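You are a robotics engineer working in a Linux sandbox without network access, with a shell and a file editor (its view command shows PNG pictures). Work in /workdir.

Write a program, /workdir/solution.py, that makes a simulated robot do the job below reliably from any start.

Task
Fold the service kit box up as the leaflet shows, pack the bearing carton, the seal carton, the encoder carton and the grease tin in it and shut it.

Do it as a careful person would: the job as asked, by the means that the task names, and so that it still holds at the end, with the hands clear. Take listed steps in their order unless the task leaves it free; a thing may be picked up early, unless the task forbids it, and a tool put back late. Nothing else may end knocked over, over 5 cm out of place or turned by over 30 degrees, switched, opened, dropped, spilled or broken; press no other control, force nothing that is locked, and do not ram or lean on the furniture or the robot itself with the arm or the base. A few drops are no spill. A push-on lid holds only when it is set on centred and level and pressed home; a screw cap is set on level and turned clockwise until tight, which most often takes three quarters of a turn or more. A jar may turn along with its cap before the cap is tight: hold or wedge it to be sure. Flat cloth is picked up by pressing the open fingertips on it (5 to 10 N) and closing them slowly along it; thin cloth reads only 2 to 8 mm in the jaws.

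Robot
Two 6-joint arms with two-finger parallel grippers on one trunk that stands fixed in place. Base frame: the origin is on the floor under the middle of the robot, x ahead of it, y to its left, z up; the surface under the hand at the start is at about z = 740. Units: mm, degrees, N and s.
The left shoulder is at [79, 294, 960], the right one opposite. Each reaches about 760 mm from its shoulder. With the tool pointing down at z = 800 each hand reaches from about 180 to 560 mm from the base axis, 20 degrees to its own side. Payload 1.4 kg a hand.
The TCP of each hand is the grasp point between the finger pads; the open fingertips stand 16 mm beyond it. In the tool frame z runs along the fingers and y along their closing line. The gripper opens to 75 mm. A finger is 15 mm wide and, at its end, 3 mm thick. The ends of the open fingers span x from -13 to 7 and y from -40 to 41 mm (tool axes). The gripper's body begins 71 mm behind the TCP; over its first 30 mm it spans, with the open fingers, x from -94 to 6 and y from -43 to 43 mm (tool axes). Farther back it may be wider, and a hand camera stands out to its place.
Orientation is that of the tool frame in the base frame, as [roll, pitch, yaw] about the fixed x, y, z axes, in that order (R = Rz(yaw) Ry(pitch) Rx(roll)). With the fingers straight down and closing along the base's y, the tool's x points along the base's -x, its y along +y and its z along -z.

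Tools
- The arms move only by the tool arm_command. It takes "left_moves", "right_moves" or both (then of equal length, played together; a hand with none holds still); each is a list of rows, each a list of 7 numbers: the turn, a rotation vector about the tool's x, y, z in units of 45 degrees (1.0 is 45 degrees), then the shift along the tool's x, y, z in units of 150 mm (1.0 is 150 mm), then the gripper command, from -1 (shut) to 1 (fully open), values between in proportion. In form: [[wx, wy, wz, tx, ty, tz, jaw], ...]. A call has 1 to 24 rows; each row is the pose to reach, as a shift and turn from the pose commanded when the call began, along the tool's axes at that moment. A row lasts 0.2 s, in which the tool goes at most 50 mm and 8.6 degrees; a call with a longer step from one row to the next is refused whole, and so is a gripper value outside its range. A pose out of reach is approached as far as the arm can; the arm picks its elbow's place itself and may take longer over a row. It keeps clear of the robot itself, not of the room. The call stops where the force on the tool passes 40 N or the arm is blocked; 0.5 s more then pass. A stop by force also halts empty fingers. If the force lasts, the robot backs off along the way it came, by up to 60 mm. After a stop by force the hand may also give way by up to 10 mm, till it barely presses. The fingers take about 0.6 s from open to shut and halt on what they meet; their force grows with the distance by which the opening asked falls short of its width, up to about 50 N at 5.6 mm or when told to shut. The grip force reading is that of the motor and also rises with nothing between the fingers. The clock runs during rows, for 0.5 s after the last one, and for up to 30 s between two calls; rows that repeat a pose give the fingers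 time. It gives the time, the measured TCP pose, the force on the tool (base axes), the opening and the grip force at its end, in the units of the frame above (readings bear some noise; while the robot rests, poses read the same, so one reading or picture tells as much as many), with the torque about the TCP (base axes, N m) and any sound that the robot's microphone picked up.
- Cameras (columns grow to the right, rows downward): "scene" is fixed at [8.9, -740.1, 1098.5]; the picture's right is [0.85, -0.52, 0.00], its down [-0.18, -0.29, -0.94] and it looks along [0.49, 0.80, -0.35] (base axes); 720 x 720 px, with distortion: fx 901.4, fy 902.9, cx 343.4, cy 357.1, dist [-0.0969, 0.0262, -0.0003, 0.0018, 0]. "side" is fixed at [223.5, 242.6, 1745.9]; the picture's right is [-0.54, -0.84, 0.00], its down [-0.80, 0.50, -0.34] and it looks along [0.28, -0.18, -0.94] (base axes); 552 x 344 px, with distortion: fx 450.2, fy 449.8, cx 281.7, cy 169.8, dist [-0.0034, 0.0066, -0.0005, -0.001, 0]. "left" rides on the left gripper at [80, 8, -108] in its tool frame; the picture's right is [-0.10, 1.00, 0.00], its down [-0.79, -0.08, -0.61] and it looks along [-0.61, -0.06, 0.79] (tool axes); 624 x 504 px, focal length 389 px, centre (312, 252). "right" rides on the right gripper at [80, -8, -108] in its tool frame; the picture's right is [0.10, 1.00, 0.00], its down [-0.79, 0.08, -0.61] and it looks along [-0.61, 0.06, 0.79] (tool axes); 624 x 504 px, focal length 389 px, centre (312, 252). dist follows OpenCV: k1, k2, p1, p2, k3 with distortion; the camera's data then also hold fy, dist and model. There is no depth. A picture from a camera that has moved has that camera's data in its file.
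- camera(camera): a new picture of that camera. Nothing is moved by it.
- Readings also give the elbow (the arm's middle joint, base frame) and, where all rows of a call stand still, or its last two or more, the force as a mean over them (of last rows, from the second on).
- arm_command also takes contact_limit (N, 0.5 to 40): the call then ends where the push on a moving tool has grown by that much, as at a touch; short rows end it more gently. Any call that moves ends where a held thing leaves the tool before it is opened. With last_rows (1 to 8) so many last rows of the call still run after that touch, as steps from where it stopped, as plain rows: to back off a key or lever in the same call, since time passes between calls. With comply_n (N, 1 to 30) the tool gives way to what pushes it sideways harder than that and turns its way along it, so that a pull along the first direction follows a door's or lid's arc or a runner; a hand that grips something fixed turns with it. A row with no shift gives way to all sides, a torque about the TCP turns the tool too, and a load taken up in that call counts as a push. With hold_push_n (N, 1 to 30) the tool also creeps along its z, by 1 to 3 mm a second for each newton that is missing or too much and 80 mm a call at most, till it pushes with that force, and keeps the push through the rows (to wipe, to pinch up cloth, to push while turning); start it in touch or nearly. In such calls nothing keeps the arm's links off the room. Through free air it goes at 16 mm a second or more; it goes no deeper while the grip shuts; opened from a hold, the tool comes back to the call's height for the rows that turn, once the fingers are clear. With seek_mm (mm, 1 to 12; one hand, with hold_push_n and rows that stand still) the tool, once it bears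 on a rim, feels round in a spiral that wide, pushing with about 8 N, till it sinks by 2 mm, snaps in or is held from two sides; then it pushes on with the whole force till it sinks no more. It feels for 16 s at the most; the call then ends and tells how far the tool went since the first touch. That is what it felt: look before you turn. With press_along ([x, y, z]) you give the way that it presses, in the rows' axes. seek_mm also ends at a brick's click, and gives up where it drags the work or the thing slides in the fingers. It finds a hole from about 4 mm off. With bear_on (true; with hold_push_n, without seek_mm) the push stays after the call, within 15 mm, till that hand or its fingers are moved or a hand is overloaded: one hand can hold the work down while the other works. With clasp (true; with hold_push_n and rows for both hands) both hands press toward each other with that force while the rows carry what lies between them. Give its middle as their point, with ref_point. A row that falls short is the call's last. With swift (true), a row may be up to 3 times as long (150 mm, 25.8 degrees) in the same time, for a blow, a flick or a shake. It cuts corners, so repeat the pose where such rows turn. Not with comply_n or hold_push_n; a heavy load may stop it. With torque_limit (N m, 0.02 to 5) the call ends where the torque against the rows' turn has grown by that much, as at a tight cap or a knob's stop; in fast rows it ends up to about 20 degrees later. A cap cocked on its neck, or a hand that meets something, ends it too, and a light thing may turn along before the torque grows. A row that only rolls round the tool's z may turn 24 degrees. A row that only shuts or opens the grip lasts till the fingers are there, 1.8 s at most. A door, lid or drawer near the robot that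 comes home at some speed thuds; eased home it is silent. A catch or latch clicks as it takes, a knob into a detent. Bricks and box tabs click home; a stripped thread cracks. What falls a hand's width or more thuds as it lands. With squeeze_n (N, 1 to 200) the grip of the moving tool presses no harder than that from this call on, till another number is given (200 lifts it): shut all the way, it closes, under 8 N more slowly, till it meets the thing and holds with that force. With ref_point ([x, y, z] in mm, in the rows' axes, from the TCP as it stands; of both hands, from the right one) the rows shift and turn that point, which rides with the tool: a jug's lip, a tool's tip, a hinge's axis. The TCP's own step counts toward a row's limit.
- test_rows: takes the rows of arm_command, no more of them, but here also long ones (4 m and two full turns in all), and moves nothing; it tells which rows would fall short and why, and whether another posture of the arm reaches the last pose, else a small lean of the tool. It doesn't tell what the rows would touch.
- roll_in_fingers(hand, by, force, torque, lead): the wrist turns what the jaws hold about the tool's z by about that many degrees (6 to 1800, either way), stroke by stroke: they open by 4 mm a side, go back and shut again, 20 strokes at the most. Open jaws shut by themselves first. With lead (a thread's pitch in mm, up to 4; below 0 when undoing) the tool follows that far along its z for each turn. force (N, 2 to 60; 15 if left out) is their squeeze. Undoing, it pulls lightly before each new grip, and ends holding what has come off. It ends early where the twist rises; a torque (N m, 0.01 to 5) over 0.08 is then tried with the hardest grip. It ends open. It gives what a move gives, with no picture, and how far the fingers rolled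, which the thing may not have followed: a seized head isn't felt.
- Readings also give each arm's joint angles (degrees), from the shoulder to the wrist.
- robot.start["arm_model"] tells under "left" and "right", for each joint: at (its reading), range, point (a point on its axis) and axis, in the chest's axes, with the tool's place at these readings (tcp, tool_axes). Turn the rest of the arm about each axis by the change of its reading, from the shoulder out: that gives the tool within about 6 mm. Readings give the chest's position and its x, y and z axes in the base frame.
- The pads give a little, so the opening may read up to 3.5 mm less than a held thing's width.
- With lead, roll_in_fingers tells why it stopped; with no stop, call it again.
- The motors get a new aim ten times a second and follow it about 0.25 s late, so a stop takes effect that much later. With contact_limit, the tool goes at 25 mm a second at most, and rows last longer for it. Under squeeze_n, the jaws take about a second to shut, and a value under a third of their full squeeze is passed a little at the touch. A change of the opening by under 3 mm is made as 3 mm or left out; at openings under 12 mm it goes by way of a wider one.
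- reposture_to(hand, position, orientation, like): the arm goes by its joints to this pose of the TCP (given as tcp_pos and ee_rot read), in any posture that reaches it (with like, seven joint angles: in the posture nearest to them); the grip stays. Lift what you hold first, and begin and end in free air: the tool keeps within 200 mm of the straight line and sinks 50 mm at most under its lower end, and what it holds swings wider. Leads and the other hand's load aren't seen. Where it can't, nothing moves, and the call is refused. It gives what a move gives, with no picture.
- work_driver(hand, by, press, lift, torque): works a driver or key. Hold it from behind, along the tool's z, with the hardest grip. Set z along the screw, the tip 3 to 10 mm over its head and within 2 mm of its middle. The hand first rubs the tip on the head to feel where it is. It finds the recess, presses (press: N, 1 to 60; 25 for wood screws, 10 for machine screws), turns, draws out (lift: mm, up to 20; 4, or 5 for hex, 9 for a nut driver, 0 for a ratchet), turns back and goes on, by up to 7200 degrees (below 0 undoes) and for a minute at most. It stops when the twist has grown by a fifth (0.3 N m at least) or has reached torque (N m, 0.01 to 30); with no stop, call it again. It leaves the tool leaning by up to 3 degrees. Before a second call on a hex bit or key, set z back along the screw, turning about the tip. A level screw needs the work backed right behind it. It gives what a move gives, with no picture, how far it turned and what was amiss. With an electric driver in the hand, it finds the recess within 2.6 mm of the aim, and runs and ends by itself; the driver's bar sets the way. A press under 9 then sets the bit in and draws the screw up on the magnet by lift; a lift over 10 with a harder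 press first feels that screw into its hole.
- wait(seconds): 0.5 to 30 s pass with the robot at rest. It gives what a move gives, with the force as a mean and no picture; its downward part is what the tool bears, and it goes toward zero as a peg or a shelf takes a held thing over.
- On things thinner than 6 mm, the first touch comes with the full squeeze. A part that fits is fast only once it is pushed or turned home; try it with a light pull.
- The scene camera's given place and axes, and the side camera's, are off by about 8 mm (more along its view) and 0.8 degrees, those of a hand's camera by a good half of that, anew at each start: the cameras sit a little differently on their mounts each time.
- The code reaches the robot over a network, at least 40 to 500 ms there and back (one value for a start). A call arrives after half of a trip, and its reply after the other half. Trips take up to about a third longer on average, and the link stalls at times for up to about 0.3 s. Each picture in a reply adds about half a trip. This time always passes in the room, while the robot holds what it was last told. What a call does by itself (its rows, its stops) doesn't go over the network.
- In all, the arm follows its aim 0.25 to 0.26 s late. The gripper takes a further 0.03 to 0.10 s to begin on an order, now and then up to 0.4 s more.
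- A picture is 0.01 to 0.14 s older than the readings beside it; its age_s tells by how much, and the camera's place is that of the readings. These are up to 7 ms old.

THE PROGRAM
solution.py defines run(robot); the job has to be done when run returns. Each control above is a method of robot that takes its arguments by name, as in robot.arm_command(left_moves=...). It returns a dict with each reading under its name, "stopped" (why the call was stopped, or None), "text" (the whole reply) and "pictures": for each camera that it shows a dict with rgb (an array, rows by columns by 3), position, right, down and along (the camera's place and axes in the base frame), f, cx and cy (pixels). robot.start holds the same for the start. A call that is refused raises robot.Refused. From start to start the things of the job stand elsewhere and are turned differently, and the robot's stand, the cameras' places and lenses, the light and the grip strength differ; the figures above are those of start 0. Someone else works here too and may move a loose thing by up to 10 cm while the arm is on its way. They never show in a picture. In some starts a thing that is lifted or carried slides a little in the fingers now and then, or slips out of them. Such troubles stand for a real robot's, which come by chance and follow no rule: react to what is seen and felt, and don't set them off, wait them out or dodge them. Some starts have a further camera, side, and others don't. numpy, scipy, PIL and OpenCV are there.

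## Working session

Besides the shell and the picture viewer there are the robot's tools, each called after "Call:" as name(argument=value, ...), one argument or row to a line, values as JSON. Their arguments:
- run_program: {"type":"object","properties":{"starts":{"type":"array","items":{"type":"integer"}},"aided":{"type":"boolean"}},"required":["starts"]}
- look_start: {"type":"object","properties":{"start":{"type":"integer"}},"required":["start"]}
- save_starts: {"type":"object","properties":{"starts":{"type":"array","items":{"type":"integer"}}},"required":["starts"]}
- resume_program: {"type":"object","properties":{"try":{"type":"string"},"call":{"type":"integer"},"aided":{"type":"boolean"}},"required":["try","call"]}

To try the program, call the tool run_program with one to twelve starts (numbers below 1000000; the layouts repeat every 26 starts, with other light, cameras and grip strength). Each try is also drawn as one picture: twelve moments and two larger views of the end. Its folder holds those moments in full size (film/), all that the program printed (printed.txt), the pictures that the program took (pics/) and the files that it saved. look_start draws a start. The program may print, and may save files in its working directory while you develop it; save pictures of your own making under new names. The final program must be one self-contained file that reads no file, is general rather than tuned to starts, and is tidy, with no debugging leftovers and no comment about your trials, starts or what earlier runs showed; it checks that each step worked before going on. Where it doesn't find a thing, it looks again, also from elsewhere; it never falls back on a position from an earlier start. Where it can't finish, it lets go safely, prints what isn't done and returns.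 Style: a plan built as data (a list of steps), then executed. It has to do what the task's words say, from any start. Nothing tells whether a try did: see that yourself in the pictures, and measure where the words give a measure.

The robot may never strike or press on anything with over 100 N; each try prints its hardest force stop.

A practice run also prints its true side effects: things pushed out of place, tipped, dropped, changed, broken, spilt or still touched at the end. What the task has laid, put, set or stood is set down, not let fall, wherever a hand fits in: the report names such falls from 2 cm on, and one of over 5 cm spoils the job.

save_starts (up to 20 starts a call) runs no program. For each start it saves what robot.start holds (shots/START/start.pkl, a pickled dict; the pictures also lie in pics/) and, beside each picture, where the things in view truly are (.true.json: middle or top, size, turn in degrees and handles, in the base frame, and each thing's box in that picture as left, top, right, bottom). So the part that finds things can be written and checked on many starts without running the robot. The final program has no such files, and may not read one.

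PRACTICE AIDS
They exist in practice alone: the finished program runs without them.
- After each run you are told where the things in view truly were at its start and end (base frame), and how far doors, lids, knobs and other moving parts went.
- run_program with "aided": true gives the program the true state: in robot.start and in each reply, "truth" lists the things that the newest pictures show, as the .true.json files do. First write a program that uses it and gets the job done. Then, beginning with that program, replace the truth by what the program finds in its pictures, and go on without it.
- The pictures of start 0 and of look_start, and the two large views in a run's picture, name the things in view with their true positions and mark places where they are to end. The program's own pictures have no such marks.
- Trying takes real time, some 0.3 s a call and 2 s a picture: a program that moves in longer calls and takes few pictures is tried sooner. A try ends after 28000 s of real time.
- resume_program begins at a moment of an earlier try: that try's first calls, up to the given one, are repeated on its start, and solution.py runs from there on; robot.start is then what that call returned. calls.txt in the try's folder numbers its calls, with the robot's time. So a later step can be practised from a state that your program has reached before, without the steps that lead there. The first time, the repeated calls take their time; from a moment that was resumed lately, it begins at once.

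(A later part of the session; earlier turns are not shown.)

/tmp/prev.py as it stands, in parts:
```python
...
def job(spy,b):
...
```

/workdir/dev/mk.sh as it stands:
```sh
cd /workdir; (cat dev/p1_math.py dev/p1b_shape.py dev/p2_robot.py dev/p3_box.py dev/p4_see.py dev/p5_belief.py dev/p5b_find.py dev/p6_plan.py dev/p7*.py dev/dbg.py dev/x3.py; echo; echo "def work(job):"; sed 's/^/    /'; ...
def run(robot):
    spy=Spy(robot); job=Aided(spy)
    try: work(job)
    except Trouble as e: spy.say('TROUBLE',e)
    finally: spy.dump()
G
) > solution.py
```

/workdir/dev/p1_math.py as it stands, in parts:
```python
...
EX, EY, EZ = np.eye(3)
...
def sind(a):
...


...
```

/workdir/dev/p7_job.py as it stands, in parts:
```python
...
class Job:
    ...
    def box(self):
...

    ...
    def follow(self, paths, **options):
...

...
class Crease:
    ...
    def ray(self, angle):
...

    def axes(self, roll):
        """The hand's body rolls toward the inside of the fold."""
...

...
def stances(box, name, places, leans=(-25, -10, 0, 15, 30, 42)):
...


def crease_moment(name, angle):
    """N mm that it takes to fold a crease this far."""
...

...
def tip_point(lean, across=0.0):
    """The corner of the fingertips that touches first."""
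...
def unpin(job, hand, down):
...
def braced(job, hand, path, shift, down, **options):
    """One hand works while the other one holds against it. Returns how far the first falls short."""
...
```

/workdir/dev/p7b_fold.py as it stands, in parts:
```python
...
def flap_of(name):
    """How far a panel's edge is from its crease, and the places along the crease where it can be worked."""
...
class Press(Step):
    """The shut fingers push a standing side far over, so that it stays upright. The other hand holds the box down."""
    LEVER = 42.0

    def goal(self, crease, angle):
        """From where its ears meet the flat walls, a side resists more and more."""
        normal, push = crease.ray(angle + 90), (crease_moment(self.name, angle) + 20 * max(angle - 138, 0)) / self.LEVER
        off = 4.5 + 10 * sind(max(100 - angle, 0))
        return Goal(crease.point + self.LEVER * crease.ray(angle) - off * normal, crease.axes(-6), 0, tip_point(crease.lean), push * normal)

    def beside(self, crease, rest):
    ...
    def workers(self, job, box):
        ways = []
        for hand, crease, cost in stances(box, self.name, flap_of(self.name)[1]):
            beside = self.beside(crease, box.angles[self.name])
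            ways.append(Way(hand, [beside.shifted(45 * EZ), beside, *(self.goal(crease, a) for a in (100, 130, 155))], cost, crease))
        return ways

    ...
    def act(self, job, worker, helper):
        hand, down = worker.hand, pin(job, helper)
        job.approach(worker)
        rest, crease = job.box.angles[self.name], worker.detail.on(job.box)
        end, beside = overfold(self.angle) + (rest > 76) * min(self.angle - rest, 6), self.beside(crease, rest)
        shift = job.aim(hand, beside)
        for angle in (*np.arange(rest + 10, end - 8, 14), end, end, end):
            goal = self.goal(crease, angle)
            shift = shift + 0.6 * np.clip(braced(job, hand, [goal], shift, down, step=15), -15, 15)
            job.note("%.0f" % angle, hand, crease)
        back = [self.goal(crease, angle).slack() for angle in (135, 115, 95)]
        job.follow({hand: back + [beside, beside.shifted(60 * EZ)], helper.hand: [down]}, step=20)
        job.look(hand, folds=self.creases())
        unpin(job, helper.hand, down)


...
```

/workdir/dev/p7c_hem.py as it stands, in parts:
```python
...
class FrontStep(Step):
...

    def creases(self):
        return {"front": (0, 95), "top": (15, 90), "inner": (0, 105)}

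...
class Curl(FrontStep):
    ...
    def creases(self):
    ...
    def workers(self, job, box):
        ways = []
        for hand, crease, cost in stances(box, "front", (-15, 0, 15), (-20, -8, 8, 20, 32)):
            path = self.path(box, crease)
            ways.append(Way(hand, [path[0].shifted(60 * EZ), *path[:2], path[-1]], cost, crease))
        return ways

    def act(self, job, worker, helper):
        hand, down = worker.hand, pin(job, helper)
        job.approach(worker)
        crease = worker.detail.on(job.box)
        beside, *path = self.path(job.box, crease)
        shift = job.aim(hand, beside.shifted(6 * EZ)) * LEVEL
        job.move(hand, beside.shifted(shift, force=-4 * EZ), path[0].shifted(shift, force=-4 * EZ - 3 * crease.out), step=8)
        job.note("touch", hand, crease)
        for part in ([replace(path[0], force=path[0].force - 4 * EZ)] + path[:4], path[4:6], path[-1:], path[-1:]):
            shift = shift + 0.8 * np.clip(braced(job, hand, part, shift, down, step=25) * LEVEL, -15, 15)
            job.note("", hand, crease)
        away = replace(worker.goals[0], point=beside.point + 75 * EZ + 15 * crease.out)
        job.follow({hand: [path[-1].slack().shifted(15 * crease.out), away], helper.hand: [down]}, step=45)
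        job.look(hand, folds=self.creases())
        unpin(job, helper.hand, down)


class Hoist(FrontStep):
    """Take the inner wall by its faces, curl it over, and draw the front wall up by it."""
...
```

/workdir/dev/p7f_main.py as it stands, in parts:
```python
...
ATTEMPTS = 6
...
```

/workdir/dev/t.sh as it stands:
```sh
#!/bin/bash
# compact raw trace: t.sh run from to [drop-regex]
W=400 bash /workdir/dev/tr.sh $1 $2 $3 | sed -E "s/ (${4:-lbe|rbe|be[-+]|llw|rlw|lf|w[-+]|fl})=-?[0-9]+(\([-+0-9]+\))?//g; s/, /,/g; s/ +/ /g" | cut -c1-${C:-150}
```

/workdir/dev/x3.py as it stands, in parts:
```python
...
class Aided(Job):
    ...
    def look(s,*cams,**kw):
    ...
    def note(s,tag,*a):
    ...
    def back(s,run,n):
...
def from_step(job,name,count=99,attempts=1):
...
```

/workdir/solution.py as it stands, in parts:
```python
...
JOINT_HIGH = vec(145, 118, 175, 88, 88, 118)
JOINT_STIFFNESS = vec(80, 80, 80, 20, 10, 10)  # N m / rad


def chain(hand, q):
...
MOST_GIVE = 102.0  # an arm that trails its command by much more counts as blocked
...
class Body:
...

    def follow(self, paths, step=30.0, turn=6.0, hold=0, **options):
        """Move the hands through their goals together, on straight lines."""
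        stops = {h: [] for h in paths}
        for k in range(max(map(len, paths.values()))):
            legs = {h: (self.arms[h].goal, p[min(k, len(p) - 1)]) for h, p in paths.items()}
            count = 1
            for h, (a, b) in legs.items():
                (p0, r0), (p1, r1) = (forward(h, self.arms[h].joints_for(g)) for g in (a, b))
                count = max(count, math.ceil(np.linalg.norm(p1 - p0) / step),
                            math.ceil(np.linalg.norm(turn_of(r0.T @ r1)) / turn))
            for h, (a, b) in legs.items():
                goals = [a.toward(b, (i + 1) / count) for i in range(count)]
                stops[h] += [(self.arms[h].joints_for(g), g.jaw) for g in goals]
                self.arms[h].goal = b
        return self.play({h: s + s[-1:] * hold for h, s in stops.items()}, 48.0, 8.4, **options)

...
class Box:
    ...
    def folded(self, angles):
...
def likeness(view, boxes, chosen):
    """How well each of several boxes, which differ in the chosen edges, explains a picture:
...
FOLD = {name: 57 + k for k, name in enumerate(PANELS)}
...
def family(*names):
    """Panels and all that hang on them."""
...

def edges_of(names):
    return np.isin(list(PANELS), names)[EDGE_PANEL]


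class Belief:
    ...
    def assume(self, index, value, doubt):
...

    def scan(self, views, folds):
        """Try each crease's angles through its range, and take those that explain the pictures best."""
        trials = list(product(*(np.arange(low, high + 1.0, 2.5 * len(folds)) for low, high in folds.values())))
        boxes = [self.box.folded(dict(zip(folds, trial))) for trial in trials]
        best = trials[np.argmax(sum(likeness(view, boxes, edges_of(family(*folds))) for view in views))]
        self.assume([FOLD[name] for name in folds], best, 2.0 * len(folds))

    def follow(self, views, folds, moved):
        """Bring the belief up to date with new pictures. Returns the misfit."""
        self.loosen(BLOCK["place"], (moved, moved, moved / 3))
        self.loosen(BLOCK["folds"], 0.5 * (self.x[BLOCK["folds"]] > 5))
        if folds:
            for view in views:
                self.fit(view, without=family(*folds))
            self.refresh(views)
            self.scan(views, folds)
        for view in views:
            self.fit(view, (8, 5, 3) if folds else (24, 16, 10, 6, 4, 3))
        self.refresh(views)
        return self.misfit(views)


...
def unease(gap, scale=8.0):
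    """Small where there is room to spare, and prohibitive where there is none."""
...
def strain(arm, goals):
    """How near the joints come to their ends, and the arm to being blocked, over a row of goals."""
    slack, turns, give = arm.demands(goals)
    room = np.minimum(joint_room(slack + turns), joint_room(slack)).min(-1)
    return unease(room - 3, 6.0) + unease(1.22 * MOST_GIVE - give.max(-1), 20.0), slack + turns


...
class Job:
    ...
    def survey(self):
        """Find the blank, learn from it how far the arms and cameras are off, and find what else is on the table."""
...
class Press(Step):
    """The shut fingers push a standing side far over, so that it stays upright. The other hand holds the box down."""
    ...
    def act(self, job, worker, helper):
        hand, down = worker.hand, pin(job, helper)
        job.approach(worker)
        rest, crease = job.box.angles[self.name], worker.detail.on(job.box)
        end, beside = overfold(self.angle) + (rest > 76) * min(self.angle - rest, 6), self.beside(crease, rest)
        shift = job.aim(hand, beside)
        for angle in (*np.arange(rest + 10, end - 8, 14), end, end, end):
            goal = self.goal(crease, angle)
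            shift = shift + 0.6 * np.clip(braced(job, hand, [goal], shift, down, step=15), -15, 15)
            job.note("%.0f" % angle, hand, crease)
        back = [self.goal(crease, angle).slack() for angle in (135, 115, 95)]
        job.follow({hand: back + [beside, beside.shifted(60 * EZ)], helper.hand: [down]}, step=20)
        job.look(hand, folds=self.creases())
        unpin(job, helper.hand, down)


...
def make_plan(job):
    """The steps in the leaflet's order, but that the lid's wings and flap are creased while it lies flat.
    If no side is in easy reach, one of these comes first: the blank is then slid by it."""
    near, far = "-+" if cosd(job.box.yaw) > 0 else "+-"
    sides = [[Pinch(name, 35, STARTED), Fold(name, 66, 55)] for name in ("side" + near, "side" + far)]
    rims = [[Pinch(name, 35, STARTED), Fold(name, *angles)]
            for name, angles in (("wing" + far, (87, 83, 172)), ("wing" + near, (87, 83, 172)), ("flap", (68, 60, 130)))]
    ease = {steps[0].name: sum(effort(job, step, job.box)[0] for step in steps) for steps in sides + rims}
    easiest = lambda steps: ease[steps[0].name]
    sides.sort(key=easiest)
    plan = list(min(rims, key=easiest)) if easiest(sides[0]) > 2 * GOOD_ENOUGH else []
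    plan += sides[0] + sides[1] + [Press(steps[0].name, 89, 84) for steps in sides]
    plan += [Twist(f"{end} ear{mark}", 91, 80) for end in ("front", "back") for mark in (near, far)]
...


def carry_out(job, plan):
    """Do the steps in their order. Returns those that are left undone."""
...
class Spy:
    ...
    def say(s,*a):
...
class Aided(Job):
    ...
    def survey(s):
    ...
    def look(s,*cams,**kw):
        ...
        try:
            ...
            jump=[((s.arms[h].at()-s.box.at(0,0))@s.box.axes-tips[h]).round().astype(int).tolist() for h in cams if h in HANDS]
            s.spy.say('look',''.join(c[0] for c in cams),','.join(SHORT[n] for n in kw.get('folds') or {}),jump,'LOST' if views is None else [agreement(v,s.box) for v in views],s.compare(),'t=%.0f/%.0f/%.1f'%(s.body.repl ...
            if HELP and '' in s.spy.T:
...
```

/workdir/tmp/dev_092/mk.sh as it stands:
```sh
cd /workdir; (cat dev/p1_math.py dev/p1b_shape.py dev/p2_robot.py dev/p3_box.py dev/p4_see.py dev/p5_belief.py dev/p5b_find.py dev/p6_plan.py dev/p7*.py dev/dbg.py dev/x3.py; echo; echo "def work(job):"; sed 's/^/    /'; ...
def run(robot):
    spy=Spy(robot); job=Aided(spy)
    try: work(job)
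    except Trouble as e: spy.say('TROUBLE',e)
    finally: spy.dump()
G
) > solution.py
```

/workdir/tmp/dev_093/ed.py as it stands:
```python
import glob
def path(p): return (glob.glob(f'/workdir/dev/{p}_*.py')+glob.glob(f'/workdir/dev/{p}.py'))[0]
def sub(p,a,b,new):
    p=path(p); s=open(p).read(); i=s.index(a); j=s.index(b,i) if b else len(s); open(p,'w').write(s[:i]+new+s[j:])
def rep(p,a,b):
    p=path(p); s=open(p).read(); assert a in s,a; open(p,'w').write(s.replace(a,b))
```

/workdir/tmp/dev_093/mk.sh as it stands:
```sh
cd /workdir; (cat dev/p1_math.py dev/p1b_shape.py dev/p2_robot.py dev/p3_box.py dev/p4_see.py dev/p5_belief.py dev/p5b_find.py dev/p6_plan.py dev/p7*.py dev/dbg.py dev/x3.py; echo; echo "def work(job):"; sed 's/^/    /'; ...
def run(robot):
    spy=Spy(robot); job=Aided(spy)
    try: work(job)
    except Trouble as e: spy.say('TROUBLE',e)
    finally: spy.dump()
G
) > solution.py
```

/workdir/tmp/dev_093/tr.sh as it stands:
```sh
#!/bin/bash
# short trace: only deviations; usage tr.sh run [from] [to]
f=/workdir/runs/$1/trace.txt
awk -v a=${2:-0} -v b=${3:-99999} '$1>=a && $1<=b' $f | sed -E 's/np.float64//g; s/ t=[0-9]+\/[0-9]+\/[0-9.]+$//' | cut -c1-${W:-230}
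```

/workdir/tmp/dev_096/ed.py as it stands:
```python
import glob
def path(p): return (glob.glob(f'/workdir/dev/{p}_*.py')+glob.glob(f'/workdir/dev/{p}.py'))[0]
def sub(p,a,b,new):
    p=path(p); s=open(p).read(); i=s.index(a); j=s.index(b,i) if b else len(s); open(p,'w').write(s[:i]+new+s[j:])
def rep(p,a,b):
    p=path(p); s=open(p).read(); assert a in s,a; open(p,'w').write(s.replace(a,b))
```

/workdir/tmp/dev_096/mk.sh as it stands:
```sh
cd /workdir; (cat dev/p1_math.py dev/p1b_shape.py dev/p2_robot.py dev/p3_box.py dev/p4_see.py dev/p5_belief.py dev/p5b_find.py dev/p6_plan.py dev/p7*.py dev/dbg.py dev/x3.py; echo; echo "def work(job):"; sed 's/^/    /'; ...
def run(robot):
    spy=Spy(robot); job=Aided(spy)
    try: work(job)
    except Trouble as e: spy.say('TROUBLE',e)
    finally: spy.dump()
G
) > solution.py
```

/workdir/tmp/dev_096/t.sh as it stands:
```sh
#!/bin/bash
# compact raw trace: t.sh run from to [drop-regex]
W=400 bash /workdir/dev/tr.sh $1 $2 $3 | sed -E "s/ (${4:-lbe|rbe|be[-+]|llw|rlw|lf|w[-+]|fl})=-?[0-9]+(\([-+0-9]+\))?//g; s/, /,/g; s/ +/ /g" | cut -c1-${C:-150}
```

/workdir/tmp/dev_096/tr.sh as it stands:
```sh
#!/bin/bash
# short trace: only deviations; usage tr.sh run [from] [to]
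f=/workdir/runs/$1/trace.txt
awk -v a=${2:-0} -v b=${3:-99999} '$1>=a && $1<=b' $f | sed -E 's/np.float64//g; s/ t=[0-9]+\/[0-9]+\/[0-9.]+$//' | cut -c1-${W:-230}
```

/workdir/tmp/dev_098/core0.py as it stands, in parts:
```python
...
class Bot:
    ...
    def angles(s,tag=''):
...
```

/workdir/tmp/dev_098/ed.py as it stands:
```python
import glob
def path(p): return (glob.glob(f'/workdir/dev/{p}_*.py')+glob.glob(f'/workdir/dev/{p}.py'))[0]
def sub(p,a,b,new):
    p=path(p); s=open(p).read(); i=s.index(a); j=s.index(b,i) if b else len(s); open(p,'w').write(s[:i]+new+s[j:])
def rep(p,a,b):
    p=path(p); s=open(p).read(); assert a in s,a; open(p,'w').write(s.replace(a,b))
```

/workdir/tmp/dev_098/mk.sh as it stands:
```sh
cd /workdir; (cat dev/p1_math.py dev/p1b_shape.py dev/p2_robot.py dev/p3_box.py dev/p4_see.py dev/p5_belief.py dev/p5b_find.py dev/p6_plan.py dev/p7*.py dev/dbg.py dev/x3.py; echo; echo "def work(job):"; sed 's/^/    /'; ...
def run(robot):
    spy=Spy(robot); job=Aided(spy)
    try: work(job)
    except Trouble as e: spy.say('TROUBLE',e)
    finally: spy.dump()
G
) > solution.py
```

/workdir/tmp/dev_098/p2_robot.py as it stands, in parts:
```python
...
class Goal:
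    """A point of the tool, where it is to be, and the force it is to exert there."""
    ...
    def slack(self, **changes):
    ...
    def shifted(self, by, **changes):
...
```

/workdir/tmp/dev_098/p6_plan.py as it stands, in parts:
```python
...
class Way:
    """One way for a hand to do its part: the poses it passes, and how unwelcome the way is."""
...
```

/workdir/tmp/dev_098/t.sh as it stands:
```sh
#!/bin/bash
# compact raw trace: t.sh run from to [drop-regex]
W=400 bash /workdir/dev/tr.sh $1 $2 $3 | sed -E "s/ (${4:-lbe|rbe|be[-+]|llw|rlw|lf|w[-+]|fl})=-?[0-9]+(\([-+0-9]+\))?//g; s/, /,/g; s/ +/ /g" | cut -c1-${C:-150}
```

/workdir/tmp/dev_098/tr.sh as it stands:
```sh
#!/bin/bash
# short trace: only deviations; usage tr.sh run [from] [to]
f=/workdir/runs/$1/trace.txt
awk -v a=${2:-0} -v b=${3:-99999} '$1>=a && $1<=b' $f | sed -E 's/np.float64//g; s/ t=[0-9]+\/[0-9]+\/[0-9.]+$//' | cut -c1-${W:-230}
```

```bash
cd /workdir/dev; python3 - <<'EOF'
from ed import *
sub('p7b','    LEVER = 42.0','    def creases(self):\n        return {self.name: (55, 105)}','''
    def goal(self, crease, rest, angle):
        """From where its ears meet the flat walls, a side resists more and more."""
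        moment = crease_moment(self.name, angle) * np.clip((angle - rest) / 55, 0, 1) + 22 * max(angle - 136, 0)
        lever, off, normal = np.interp(angle, (90, 130), (38, 43)), 4.5 + 14 * sind(max(100 - angle, 0)), crease.ray(angle + 90)
        return Goal(crease.point + lever * crease.ray(angle) - off * normal, crease.axes(-6), 0, tip_point(crease.lean), moment / lever * normal)

    def beside(self, crease, rest):
        return self.goal(crease, rest, rest).shifted(12 * crease.out)

''')
rep('p7b','''            beside = self.beside(crease, box.angles[self.name])
            ways.append(Way(hand, [beside.shifted(45 * EZ), beside, *(self.goal(crease, a) for a in (100, 130, 155))], cost, crease))''','''            beside = self.beside(crease, rest)
            ways.append(Way(hand, [beside.shifted(45 * EZ), beside, *(self.goal(crease, rest, a) for a in (100, 130, 155))], cost, crease))''')
rep('p7b','''        ways = []
        for hand, crease, cost in stances(box, self.name, flap_of(self.name)[1]):
            beside''','''        ways, rest = [], box.angles[self.name]
        for hand, crease, cost in stances(box, self.name, flap_of(self.name)[1]):
            beside''')
sub('p7b','        for angle in (*np.arange(rest + 10','        job.look(hand, folds=self.creases())\n        unpin(job, helper.hand, down)\n\n\n# ------','''        for angle in (*np.arange(rest + 10, end - 5, 12), end, end):
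            shift = shift + 0.7 * np.clip(braced(job, hand, [self.goal(crease, rest, angle)], shift, down, step=15), -15, 15)
            job.note("%.0f" % angle, hand, crease)
        eased = self.goal(crease, rest, 115).slack()
        job.follow({hand: [self.goal(crease, rest, 130), eased, eased.shifted(45 * EZ)], helper.hand: [down]}, step=20)
''')
EOF
cd ..; cat > tmp/body.txt <<'EOF'
job.back('102_start1',198)
from_step(job,'press side-',3,3)
EOF
bash dev/mk.sh < tmp/body.txt; python3 -c "import solution"; grep -c . runs/102_start1/calls.txt; grep -n "camera" runs/102_start1/calls.txt | sed -n '/^2[0-3][0-9]/p' | head
```

```text
271
201:201 330.4 s camera
210:210 342.2 s camera
211:211 342.8 s camera
213:213 349.0 s camera
216:216 359.0 s camera
228:228 371.8 s camera
229:229 372.4 s camera
232:232 379.1 s camera
236:236 389.3 s camera
```

Call:
resume_program(
  try="102_start1",
  call=198,
  aided=true,
)

```text
start 1: the program ran to its end; ended at 514 s after 109 calls; force stops 0; side effects: none; picture: runs/103_start1/film.png
truly, at the start (base frame, mm): service kit box middle [367.0, -51.0, 741.0], turned 17.0 degrees; bearing carton middle [413.0, -451.0, 748.0], turned -45.0 degrees; service kit box inside top [367.0, -49.0, 743.0], turned 17.0 degrees; seal carton middle [423.0, -371.0, 748.0], turned 164.0 degrees; encoder carton middle [377.0, 376.0, 749.0], turned -57.0 degrees; grease tin middle [490.0, 183.0, 749.0], turned 72.0 degrees; service kit box left front ear middle [286.0, -188.0, 741.0], turned to -0.0 degrees (shut 90.0, open 0.0); service kit box left side middle [254.0, -85.0, 741.0], turned to 0.0 degrees (shut 90.0, open 0.0); service kit box front wall middle [399.0, -154.0, 741.0], turned to -0.0 degrees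 (shut 90.0, open 0.0); service kit box wall top middle [408.0, -183.0, 741.0], turned to -0.0 degrees (shut 90.0, open 0.0); service kit box inner wall middle [416.0, -211.0, 741.0], turned to -0.0 degrees (shut 90.0, open 0.0); service kit box lid flap middle [277.0, 245.0, 741.0], turned to 0.0 degrees (shut 90.0, open 0.0); service kit box left back ear middle [223.0, 18.0, 741.0], turned to 0.0 degrees (shut 90.0, open 0.0); service kit box back wall middle [336.0, 53.0, 741.0], turned to -0.0 degrees (shut 90.0, open 0.0); service kit box right front ear middle [512.0, -119.0, 741.0], turned to -0.0 degrees (shut 90.0, open 0.0); service kit box right side middle [480.0, -16.0, 741.0], turned to 0.0 degrees (shut 90.0, open 0.0)
truly, at the end (base frame, mm): service kit box middle [379.0, -125.0, 742.0], turned 14.0 degrees; bearing carton middle [413.0, -451.0, 748.0], turned -45.0 degrees; service kit box inside top [379.0, -123.0, 743.0], turned 14.0 degrees; seal carton middle [423.0, -371.0, 748.0], turned 164.0 degrees; encoder carton middle [377.0, 376.0, 749.0], turned -57.0 degrees; grease tin middle [490.0, 183.0, 749.0], turned 72.0 degrees; service kit box left front ear middle [337.0, -217.0, 770.0], turned to 88.8 degrees (shut 90.0, open 0.0); service kit box right back ear middle [448.0, 4.0, 767.0], turned to -6.2 degrees (shut 90.0, open 0.0); service kit box lid middle [328.0, 80.0, 741.0], turned to 0.0 degrees (shut 90.0, open 0.0); service kit box back wall middle [353.0, -20.0, 742.0], turned to -0.1 degrees (shut 90.0, open 0.0); service kit box left side middle [289.0, -147.0, 768.0], turned to 86.6 degrees (shut 90.0, open 0.0); service kit box right lid wing middle [431.0, 110.0, 742.0], turned to 0.2 degrees (shut 90.0, open 0.0);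 service kit box front wall middle [406.0, -230.0, 742.0], turned to 0.1 degrees (shut 90.0, open 0.0); service kit box wall top middle [413.0, -258.0, 742.0], turned to -0.0 degrees (shut 90.0, open 0.0); service kit box inner wall middle [420.0, -287.0, 742.0], turned to -0.0 degrees (shut 90.0, open 0.0); service kit box left back ear middle [252.0, -48.0, 767.0], turned to -23.4 degrees (shut 90.0, open 0.0)
truly, parts that move: service kit box left front ear turns from 90 (shut) to 0 (open) degrees: -0 at the start, -46.9 to 156.4 on the way, 88.8 at the end; service kit box left side turns from 90 (shut) to 0 (open) degrees: 0 at the start, 0 to 152.2 on the way, 86.6 at the end; service kit box front wall turns from 90 (shut) to 0 (open) degrees: -0 at the start, -0 to 0.4 on the way, 0.1 at the end; service kit box wall top turns from 90 (shut) to 0 (open) degrees: -0 at the start, -0.1 to -0 on the way, -0 at the end; service kit box inner wall turns from 90 (shut) to 0 (open) degrees: -0 at the start, -0 to -0 on the way, -0 at the end; service kit box lid flap turns from 90 (shut) to 0 (open) degrees: 0 at the start, 0 to 0 on the way, 0 at the end; service kit box left back ear turns from 90 (shut) to 0 (open) degrees: 0 at the start, -46.9 to 0 on the way, -23.4 at the end; service kit box back wall turns from 90 (shut) to 0 (open) degrees: -0 at the start, -0.6 to 0.6 on the way, -0.1 at the end
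```

```bash
cd /workdir; C=170 bash dev/t.sh 103_start1 105 400 | grep -v " at w" | head -70
```

```text
198 awkward press side- 20.0 to [ 380. -120.] 15.0
198 slide left side- (35,1,15) 0.4
201 look l [[1,-1,0]] [(116,0)] box 330,-115,1 d(-2,1,0.2) s-=76 s+=68 
210 look ls [[1,1,0]] [(108,0),(277,0)] box 379,-122,15 d(-1,1,-0.4) s-=77 s+=67 
210 == press side- [('right',(28,-1,30),2.0),('left','((0.0),110)',0.7)]
212 look l [[3,2,-1]] [(58,12)] box 378,-124,15 d(-2,-1,0.1) s-=77 s+=67 
215 look r [[0,0,-1]] [(96,0)] box 376,-125,15 d(-4,-2,0.1) s-=77 s+=67 
218 87 out (6,39) in (6,39) ph-7 w0 S34 [-3,0,1] 6mm 1° | [1,-2,16] ls=86 rs=67 @380,-123,15
219 99 out (-4,39) in (-4,39) ph-7 w0 S34 [-2,0,0] 14mm 3° | [2,-1,17] ls=97 rs=67 @380,-123,15
220 111 out (-12,39) in (-12,39) ph-7 w0 S34 [-2,0,1] 19mm 3° | [2,1,17] ls=107 rs=67 @380,-123,15
221 123 out (-19,37) in (-19,37) ph-7 w0 S34 [-5,-1,0] 20mm 4° | [3,1,17] ls=117 rs=67 @380,-123,15
222 135 out (-28,32) in (-28,32) ph-8 w0 S35 [-4,-1,2] 15mm 3° | [2,1,16] ls=130 rs=67 @380,-123,15
223 147 out (-33,27) in (-33,27) ph-8 w0 S34 [-7,-3,7] 17mm 4° | [1,3,18] lfe=-2 ls=138 rs=67 @380,-123,15
224 160 out (-34,23) in (-34,23) ph-7 w0 S34 [-5,-3,21] 27mm 4° | [2,2,17] lfe=-9 ls=142 rs=67 @380,-123,15
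225 160 out (-36,21) in (-36,21) ph-7 w0 S35 [-8,-5,24] 27mm 4° | [2,2,17] lfe=-17 ls=145 rs=67 @380,-123,15
228 look r s- [[-1,0,0]] [(67,0),(210,4)] box 377,-125,15 d(-3,-2,-0.3) s-=82 s+=67 
229 == press side- [('right',(28,-1,30),1.9),('left','((0.0),110)',0.7)]
232 look l [[2,-1,0]] [(64,3)] box 376,-125,15 d(-4,-2,-0.0) s-=82 s+=67 
235 look r [[0,0,0]] [(114,14)] box 375,-125,15 d(-5,-2,-0.1) s-=82 s+=67 
238 93 out (1,39) in (1,39) ph-7 w0 S27 [-4,-1,0] 5mm 1° | [-1,0,15] lfe=-6 ls=90 rs=67 @380,-123,15
239 105 out (-8,40) in (-8,40) ph-7 w0 S28 [2,0,0] 12mm 3° | [2,0,16] lfe=-6 ls=101 rs=67 @380,-123,15
240 117 out (-15,38) in (-15,38) ph-7 w0 S27 [-2,-1,1] 16mm 3° | [1,3,18] lfe=-6 ls=110 rs=67 @380,-123,15
241 129 out (-24,35) in (-24,35) ph-7 w0 S27 [-4,-1,1] 16mm 3° | [1,2,16] lfe=-6 ls=123 rs=67 @380,-123,15
242 141 out (-32,29) in (-32,29) ph-8 w0 S27 [-5,1,2] 15mm 3° | [2,2,16] lfe=-6 ls=136 rs=67 @380,-123,15
243 153 out (-36,24) in (-36,24) ph-7 w0 S27 [-2,-2,9] 15mm 3° | [3,2,17] lfe=-17 ls=143 rs=67 @380,-123,15
244 160 out (-38,20) in (-38,20) ph-7 w0 S27 [-8,-3,17] 21mm 3° | [2,2,16] lfe=-31 ls=148 rs=67 @380,-123,15
245 160 out (-39,17) in (-39,17) ph-8 w0 S27 [-4,-3,15] 19mm 3° | [2,3,17] lfe=-47 ls=152 rs=67 @380,-123,15
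248 look r s- [[-2,1,0]] [(55,9),(213,44)] box 377,-125,15 d(-3,-2,-0.3) s-=86 s+=67 
248 HELPED front ear-
248 HELPED back ear-
249 CHECKPOINT 249
249 == press side+ [('right',(0,1,42),2.9),('left','((-45.0),110)',0.6)]
252 look l [[1,1,0]] [(101,4)] box 376,-126,15 d(-4,-3,-0.3) s-=86 s+=67 
255 look r [[-5,0,-3]] [(135,1)] box 379,-126,15 d(-1,-3,-0.1) s-=86 s+=67 
259 78 out (14,29) in (14,29) ph-7 w0 S32 [6,1,0] 3mm 1° | [-2,0,16] lfe=-24 ls=86 rs=77 @380,-123,15
260 90 out (1,31) in (1,31) ph-8 w0 S32 [10,0,-3] 9mm 2° | [-1,1,15] lfe=-24 ls=86 rs=90 @380,-123,15
261 102 out (-9,34) in (-9,34) ph-9 w0 S32 [8,1,-2] 14mm 4° | [-3,-2,16] lfe=-24 ls=86 rs=102 @380,-124,15
262 114 out (-15,33) in (-15,33) ph-9 w0 S32 [10,2,-1] 21mm 5° | [-1,-3,14] lfe=-24 ls=86 rs=110 @380,-124,15
263 126 out (-22,32) in (-22,32) ph-8 w0 S32 [10,2,-1] 24mm 6° | [-1,-2,15] lfe=-24 ls=86 rs=121 @380,-124,14
264 138 out (-30,27) in (-30,27) ph-9 w0 S32 [4,1,1] 26mm 7° | [-2,-2,14] lfe=-24 ls=86 rs=132 @380,-124,14
265 154 out (-33,20) in (-33,20) ph-8 w0 S32 [5,1,8] 61mm 13° | [1,-3,14] lfe=-24 ls=86 rfe=-5 rs=139 @380,-124,14
266 154 out (-33,20) in (-33,20) ph-7 w0 S32 [10,2,6] 61mm 14° | [-2,-2,15] lfe=-24 ls=86 rfe=-7 rs=140 @380,-124,14
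269 look r s+ [[2,3,0]] [(115,1),(212,0)] box 378,-128,14 d(-2,-4,0.3) s-=86 s+=78 
270 == press side+ [('right',(0,1,42),2.7),('left','((-45.0),110)',0.6)]
273 look l [[2,-1,0]] [(101,2)] box 376,-128,14 d(-4,-4,0.2) s-=86 s+=78 
276 look r [[-1,-1,0]] [(115,0)] box 377,-127,14 d(-3,-3,0.3) s-=86 s+=78 
279 90 out (2,31) in (2,31) ph-7 w0 S34 [7,1,-2] 4mm 1° | [-2,0,17] lfe=-24 ls=86 rs=92 @380,-124,14
280 102 out (-6,33) in (-6,33) ph-7 w0 S34 [-5,-1,0] 11mm 3° | [1,-1,14] lfe=-24 ls=86 rs=102 @380,-124,14
281 114 out (-17,34) in (-17,34) ph-8 w0 S35 [10,1,-2] 15mm 4° | [-4,0,16] lfe=-24 ls=86 rs=116 @380,-124,14
282 126 out (-25,31) in (-25,31) ph-9 w0 S34 [10,2,-2] 18mm 5° | [0,-1,15] lfe=-24 ls=86 rs=127 @379,-124,14
283 138 out (-32,28) in (-32,28) ph-9 w0 S34 [5,3,3] 24mm 6° | [-6,-2,14] lfe=-24 ls=86 rfe=-2 rs=135 @379,-124,14
284 150 out (-33,21) in (-33,21) ph-8 w0 S34 [10,1,5] 52mm 11° | [-4,-2,16] lfe=-24 ls=86 rfe=-11 rs=140 @379,-124,14
285 160 out (-32,14) in (-32,14) ph-7 w0 S34 [8,3,10] 70mm 15° | [-5,-1,15] lfe=-24 ls=86 rfe=-19 rs=144 @379,-124,14
286 160 out (-31,15) in (-31,15) ph-6 w0 S34 [8,1,8] 73mm 16° | [-5,0,15] lfe=-24 ls=86 rfe=-20 rs=144 @379,-124,14
289 look r s+ [[1,1,0]] [(117,3),(196,9)] box 376,-127,14 d(-3,-2,0.2) s-=86 s+=83 
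289 HELPED front ear+
289 HELPED back ear+
290 CHECKPOINT 290
290 == twist front ear- [('right','((-1,0),0)',2.2),('left','(45,(160.0))',0.2)]
293 look l [[-3,-4,0]] [(79,1)] box 379,-124,14 d(0,1,0.4) s-=86 s+=83 
296 look r [[6,0,1]] [(84,0)] box 376,-125,14 d(-3,-0,0.4) s-=86 s+=83 
300 pinched 2.3
302 twisted 2.3 [ 1. 1. -0.] lfe=156 ls=87 rfe=-6 rs=83 @379,-125,14
306 look r fe-,s- [[-2,2,2]] [(122,4),(237,1)] box 379,-126,14 d(0,-1,-0.0) s-=87 s+=83 fe-=89 
307 CHECKPOINT 307
307 LEFT []
```

```bash
cd /workdir/dev; python3 - <<'EOF'
from ed import *
sub('p7b','        """From where its ears meet','    def beside','''        """From where its ears meet the flat walls, a side resists much more, and is pressed more from above."""
        moment = crease_moment(self.name, angle) * np.clip((angle - rest) / 55, 0, 1) + np.interp(angle, (136, 148), (0, 420))
        lever, off = np.interp(angle, (90, 130), (39, 43)), 4.5 + 14 * sind(max(100 - angle, 0))
        point = crease.point + lever * crease.ray(angle) - off * crease.ray(angle + 90)
        return Goal(point, crease.axes(-6), 0, tip_point(crease.lean), moment / lever * crease.ray(angle + np.interp(angle, (125, 148), (90, 104))))

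''')
rep('p7b','''        return {self.name: (55, 105)}''','''        return {self.name: (60, 100), tuple(family(self.name)[1:]): (-35, 0)}''')
sub('p7b','        for angle in (*np.arange(rest + 10','            job.note("%.0f" % angle','''        for angle in (*np.arange(rest + 10, 130, 12), 136, 146, end, end, end):
            miss = braced(job, hand, [self.goal(crease, rest, angle)], shift, down, step=15)
            shift = shift + 0.7 * np.clip(miss if angle < 140 else miss * EZ, -10, 10)
''')
rep('p7b','(rest > 76) * min(self.angle - rest, 6)','(rest > 78) * 4')
sub('p5','    def scan(self','    def follow(self','''    def scan(self, views, folds):
        """Try each crease's angles through its range, and take those that explain the pictures best."""
        names, counts = named(folds), [np.size(key) for key in folds]
        trials = [np.repeat(t, counts) for t in product(*(np.arange(low, high + 1.0, 2.5 * len(folds)) for low, high in folds.values()))]
        boxes = [self.box.folded(dict(zip(names, trial))) for trial in trials]
        best = trials[np.argmax(sum(likeness(view, boxes, edges_of(family(*names))) for view in views))]
        self.assume([FOLD[name] for name in names], best, 2.0 * len(folds))

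''')
rep('p5','without=family(*folds))','without=family(*named(folds)))')
rep('p5','def edges_of(names):','''def named(folds):
    """The creases in a table of ranges. Those that share a key are folded alike."""
    return [str(name) for key in folds for name in np.ravel(key)]


def edges_of(names):''')
rep('x3',"for n in kw.get('folds') or {})","for n in named(kw.get('folds') or {}))")
rep('p6','''    return unease(room - 3, 6.0) + unease(1.22 * MOST_GIVE - give.max(-1), 20.0), slack + turns''','''    overload = np.maximum(np.radians(np.abs(turns)) * JOINT_STIFFNESS - WRIST_TORQUE, 0)[..., 3:].max((-1, -2))
    return unease(room - 3, 6.0) + unease(1.22 * MOST_GIVE - give.max(-1), 20.0) + overload, slack + turns''')
rep('p6','"""How near the joints come to their ends, and the arm to being blocked, over a row of goals."""','"""How near the joints come to their ends, the arm to being blocked and the wrist to giving way, over a row of goals."""')
rep('p1','# N m / rad\n','# N m / rad\nWRIST_TORQUE = 3.3  # N m that a wrist joint can exert\n')
rep('p7f','Press(steps[0].name, 89, 84)','Press(steps[0].name, 89, 83)')
EOF
python3 - <<'EOF'
import sys; sys.path.insert(0,'/workdir')
EOF
cd ..; cat tmp/full.txt; cat > tmp/body.txt <<'EOF'
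job.survey()
plan=make_plan(job)
job.spy.say('LEFT',[str(s) for s in carry_out(job,plan[:[str(s) for s in plan].index('roll inner')])])
EOF
bash dev/mk.sh < tmp/body.txt; python3 -c "
import solution as s
print(s.family('side+'), s.named({'side+':1,('a','b'):2}))"
```

```text
job.survey()
job.spy.say('LEFT',[str(s) for s in carry_out(job,make_plan(job))])
['side+', 'front ear+', 'back ear+'] ['side+', 'a', 'b']
```

```bash
cd /workdir; cat > tmp/body.txt <<'EOF'
global ATTEMPTS
job.survey()
plan=make_plan(job); k=[str(s) for s in plan].index('roll inner')
left=carry_out(job,plan[:k]); ATTEMPTS=1
job.spy.say('LEFT',[str(s) for s in left or carry_out(job,plan[k:k+1])])
EOF
bash dev/mk.sh < tmp/body.txt; python3 -c "import solution"
```

```text
(no output)
```

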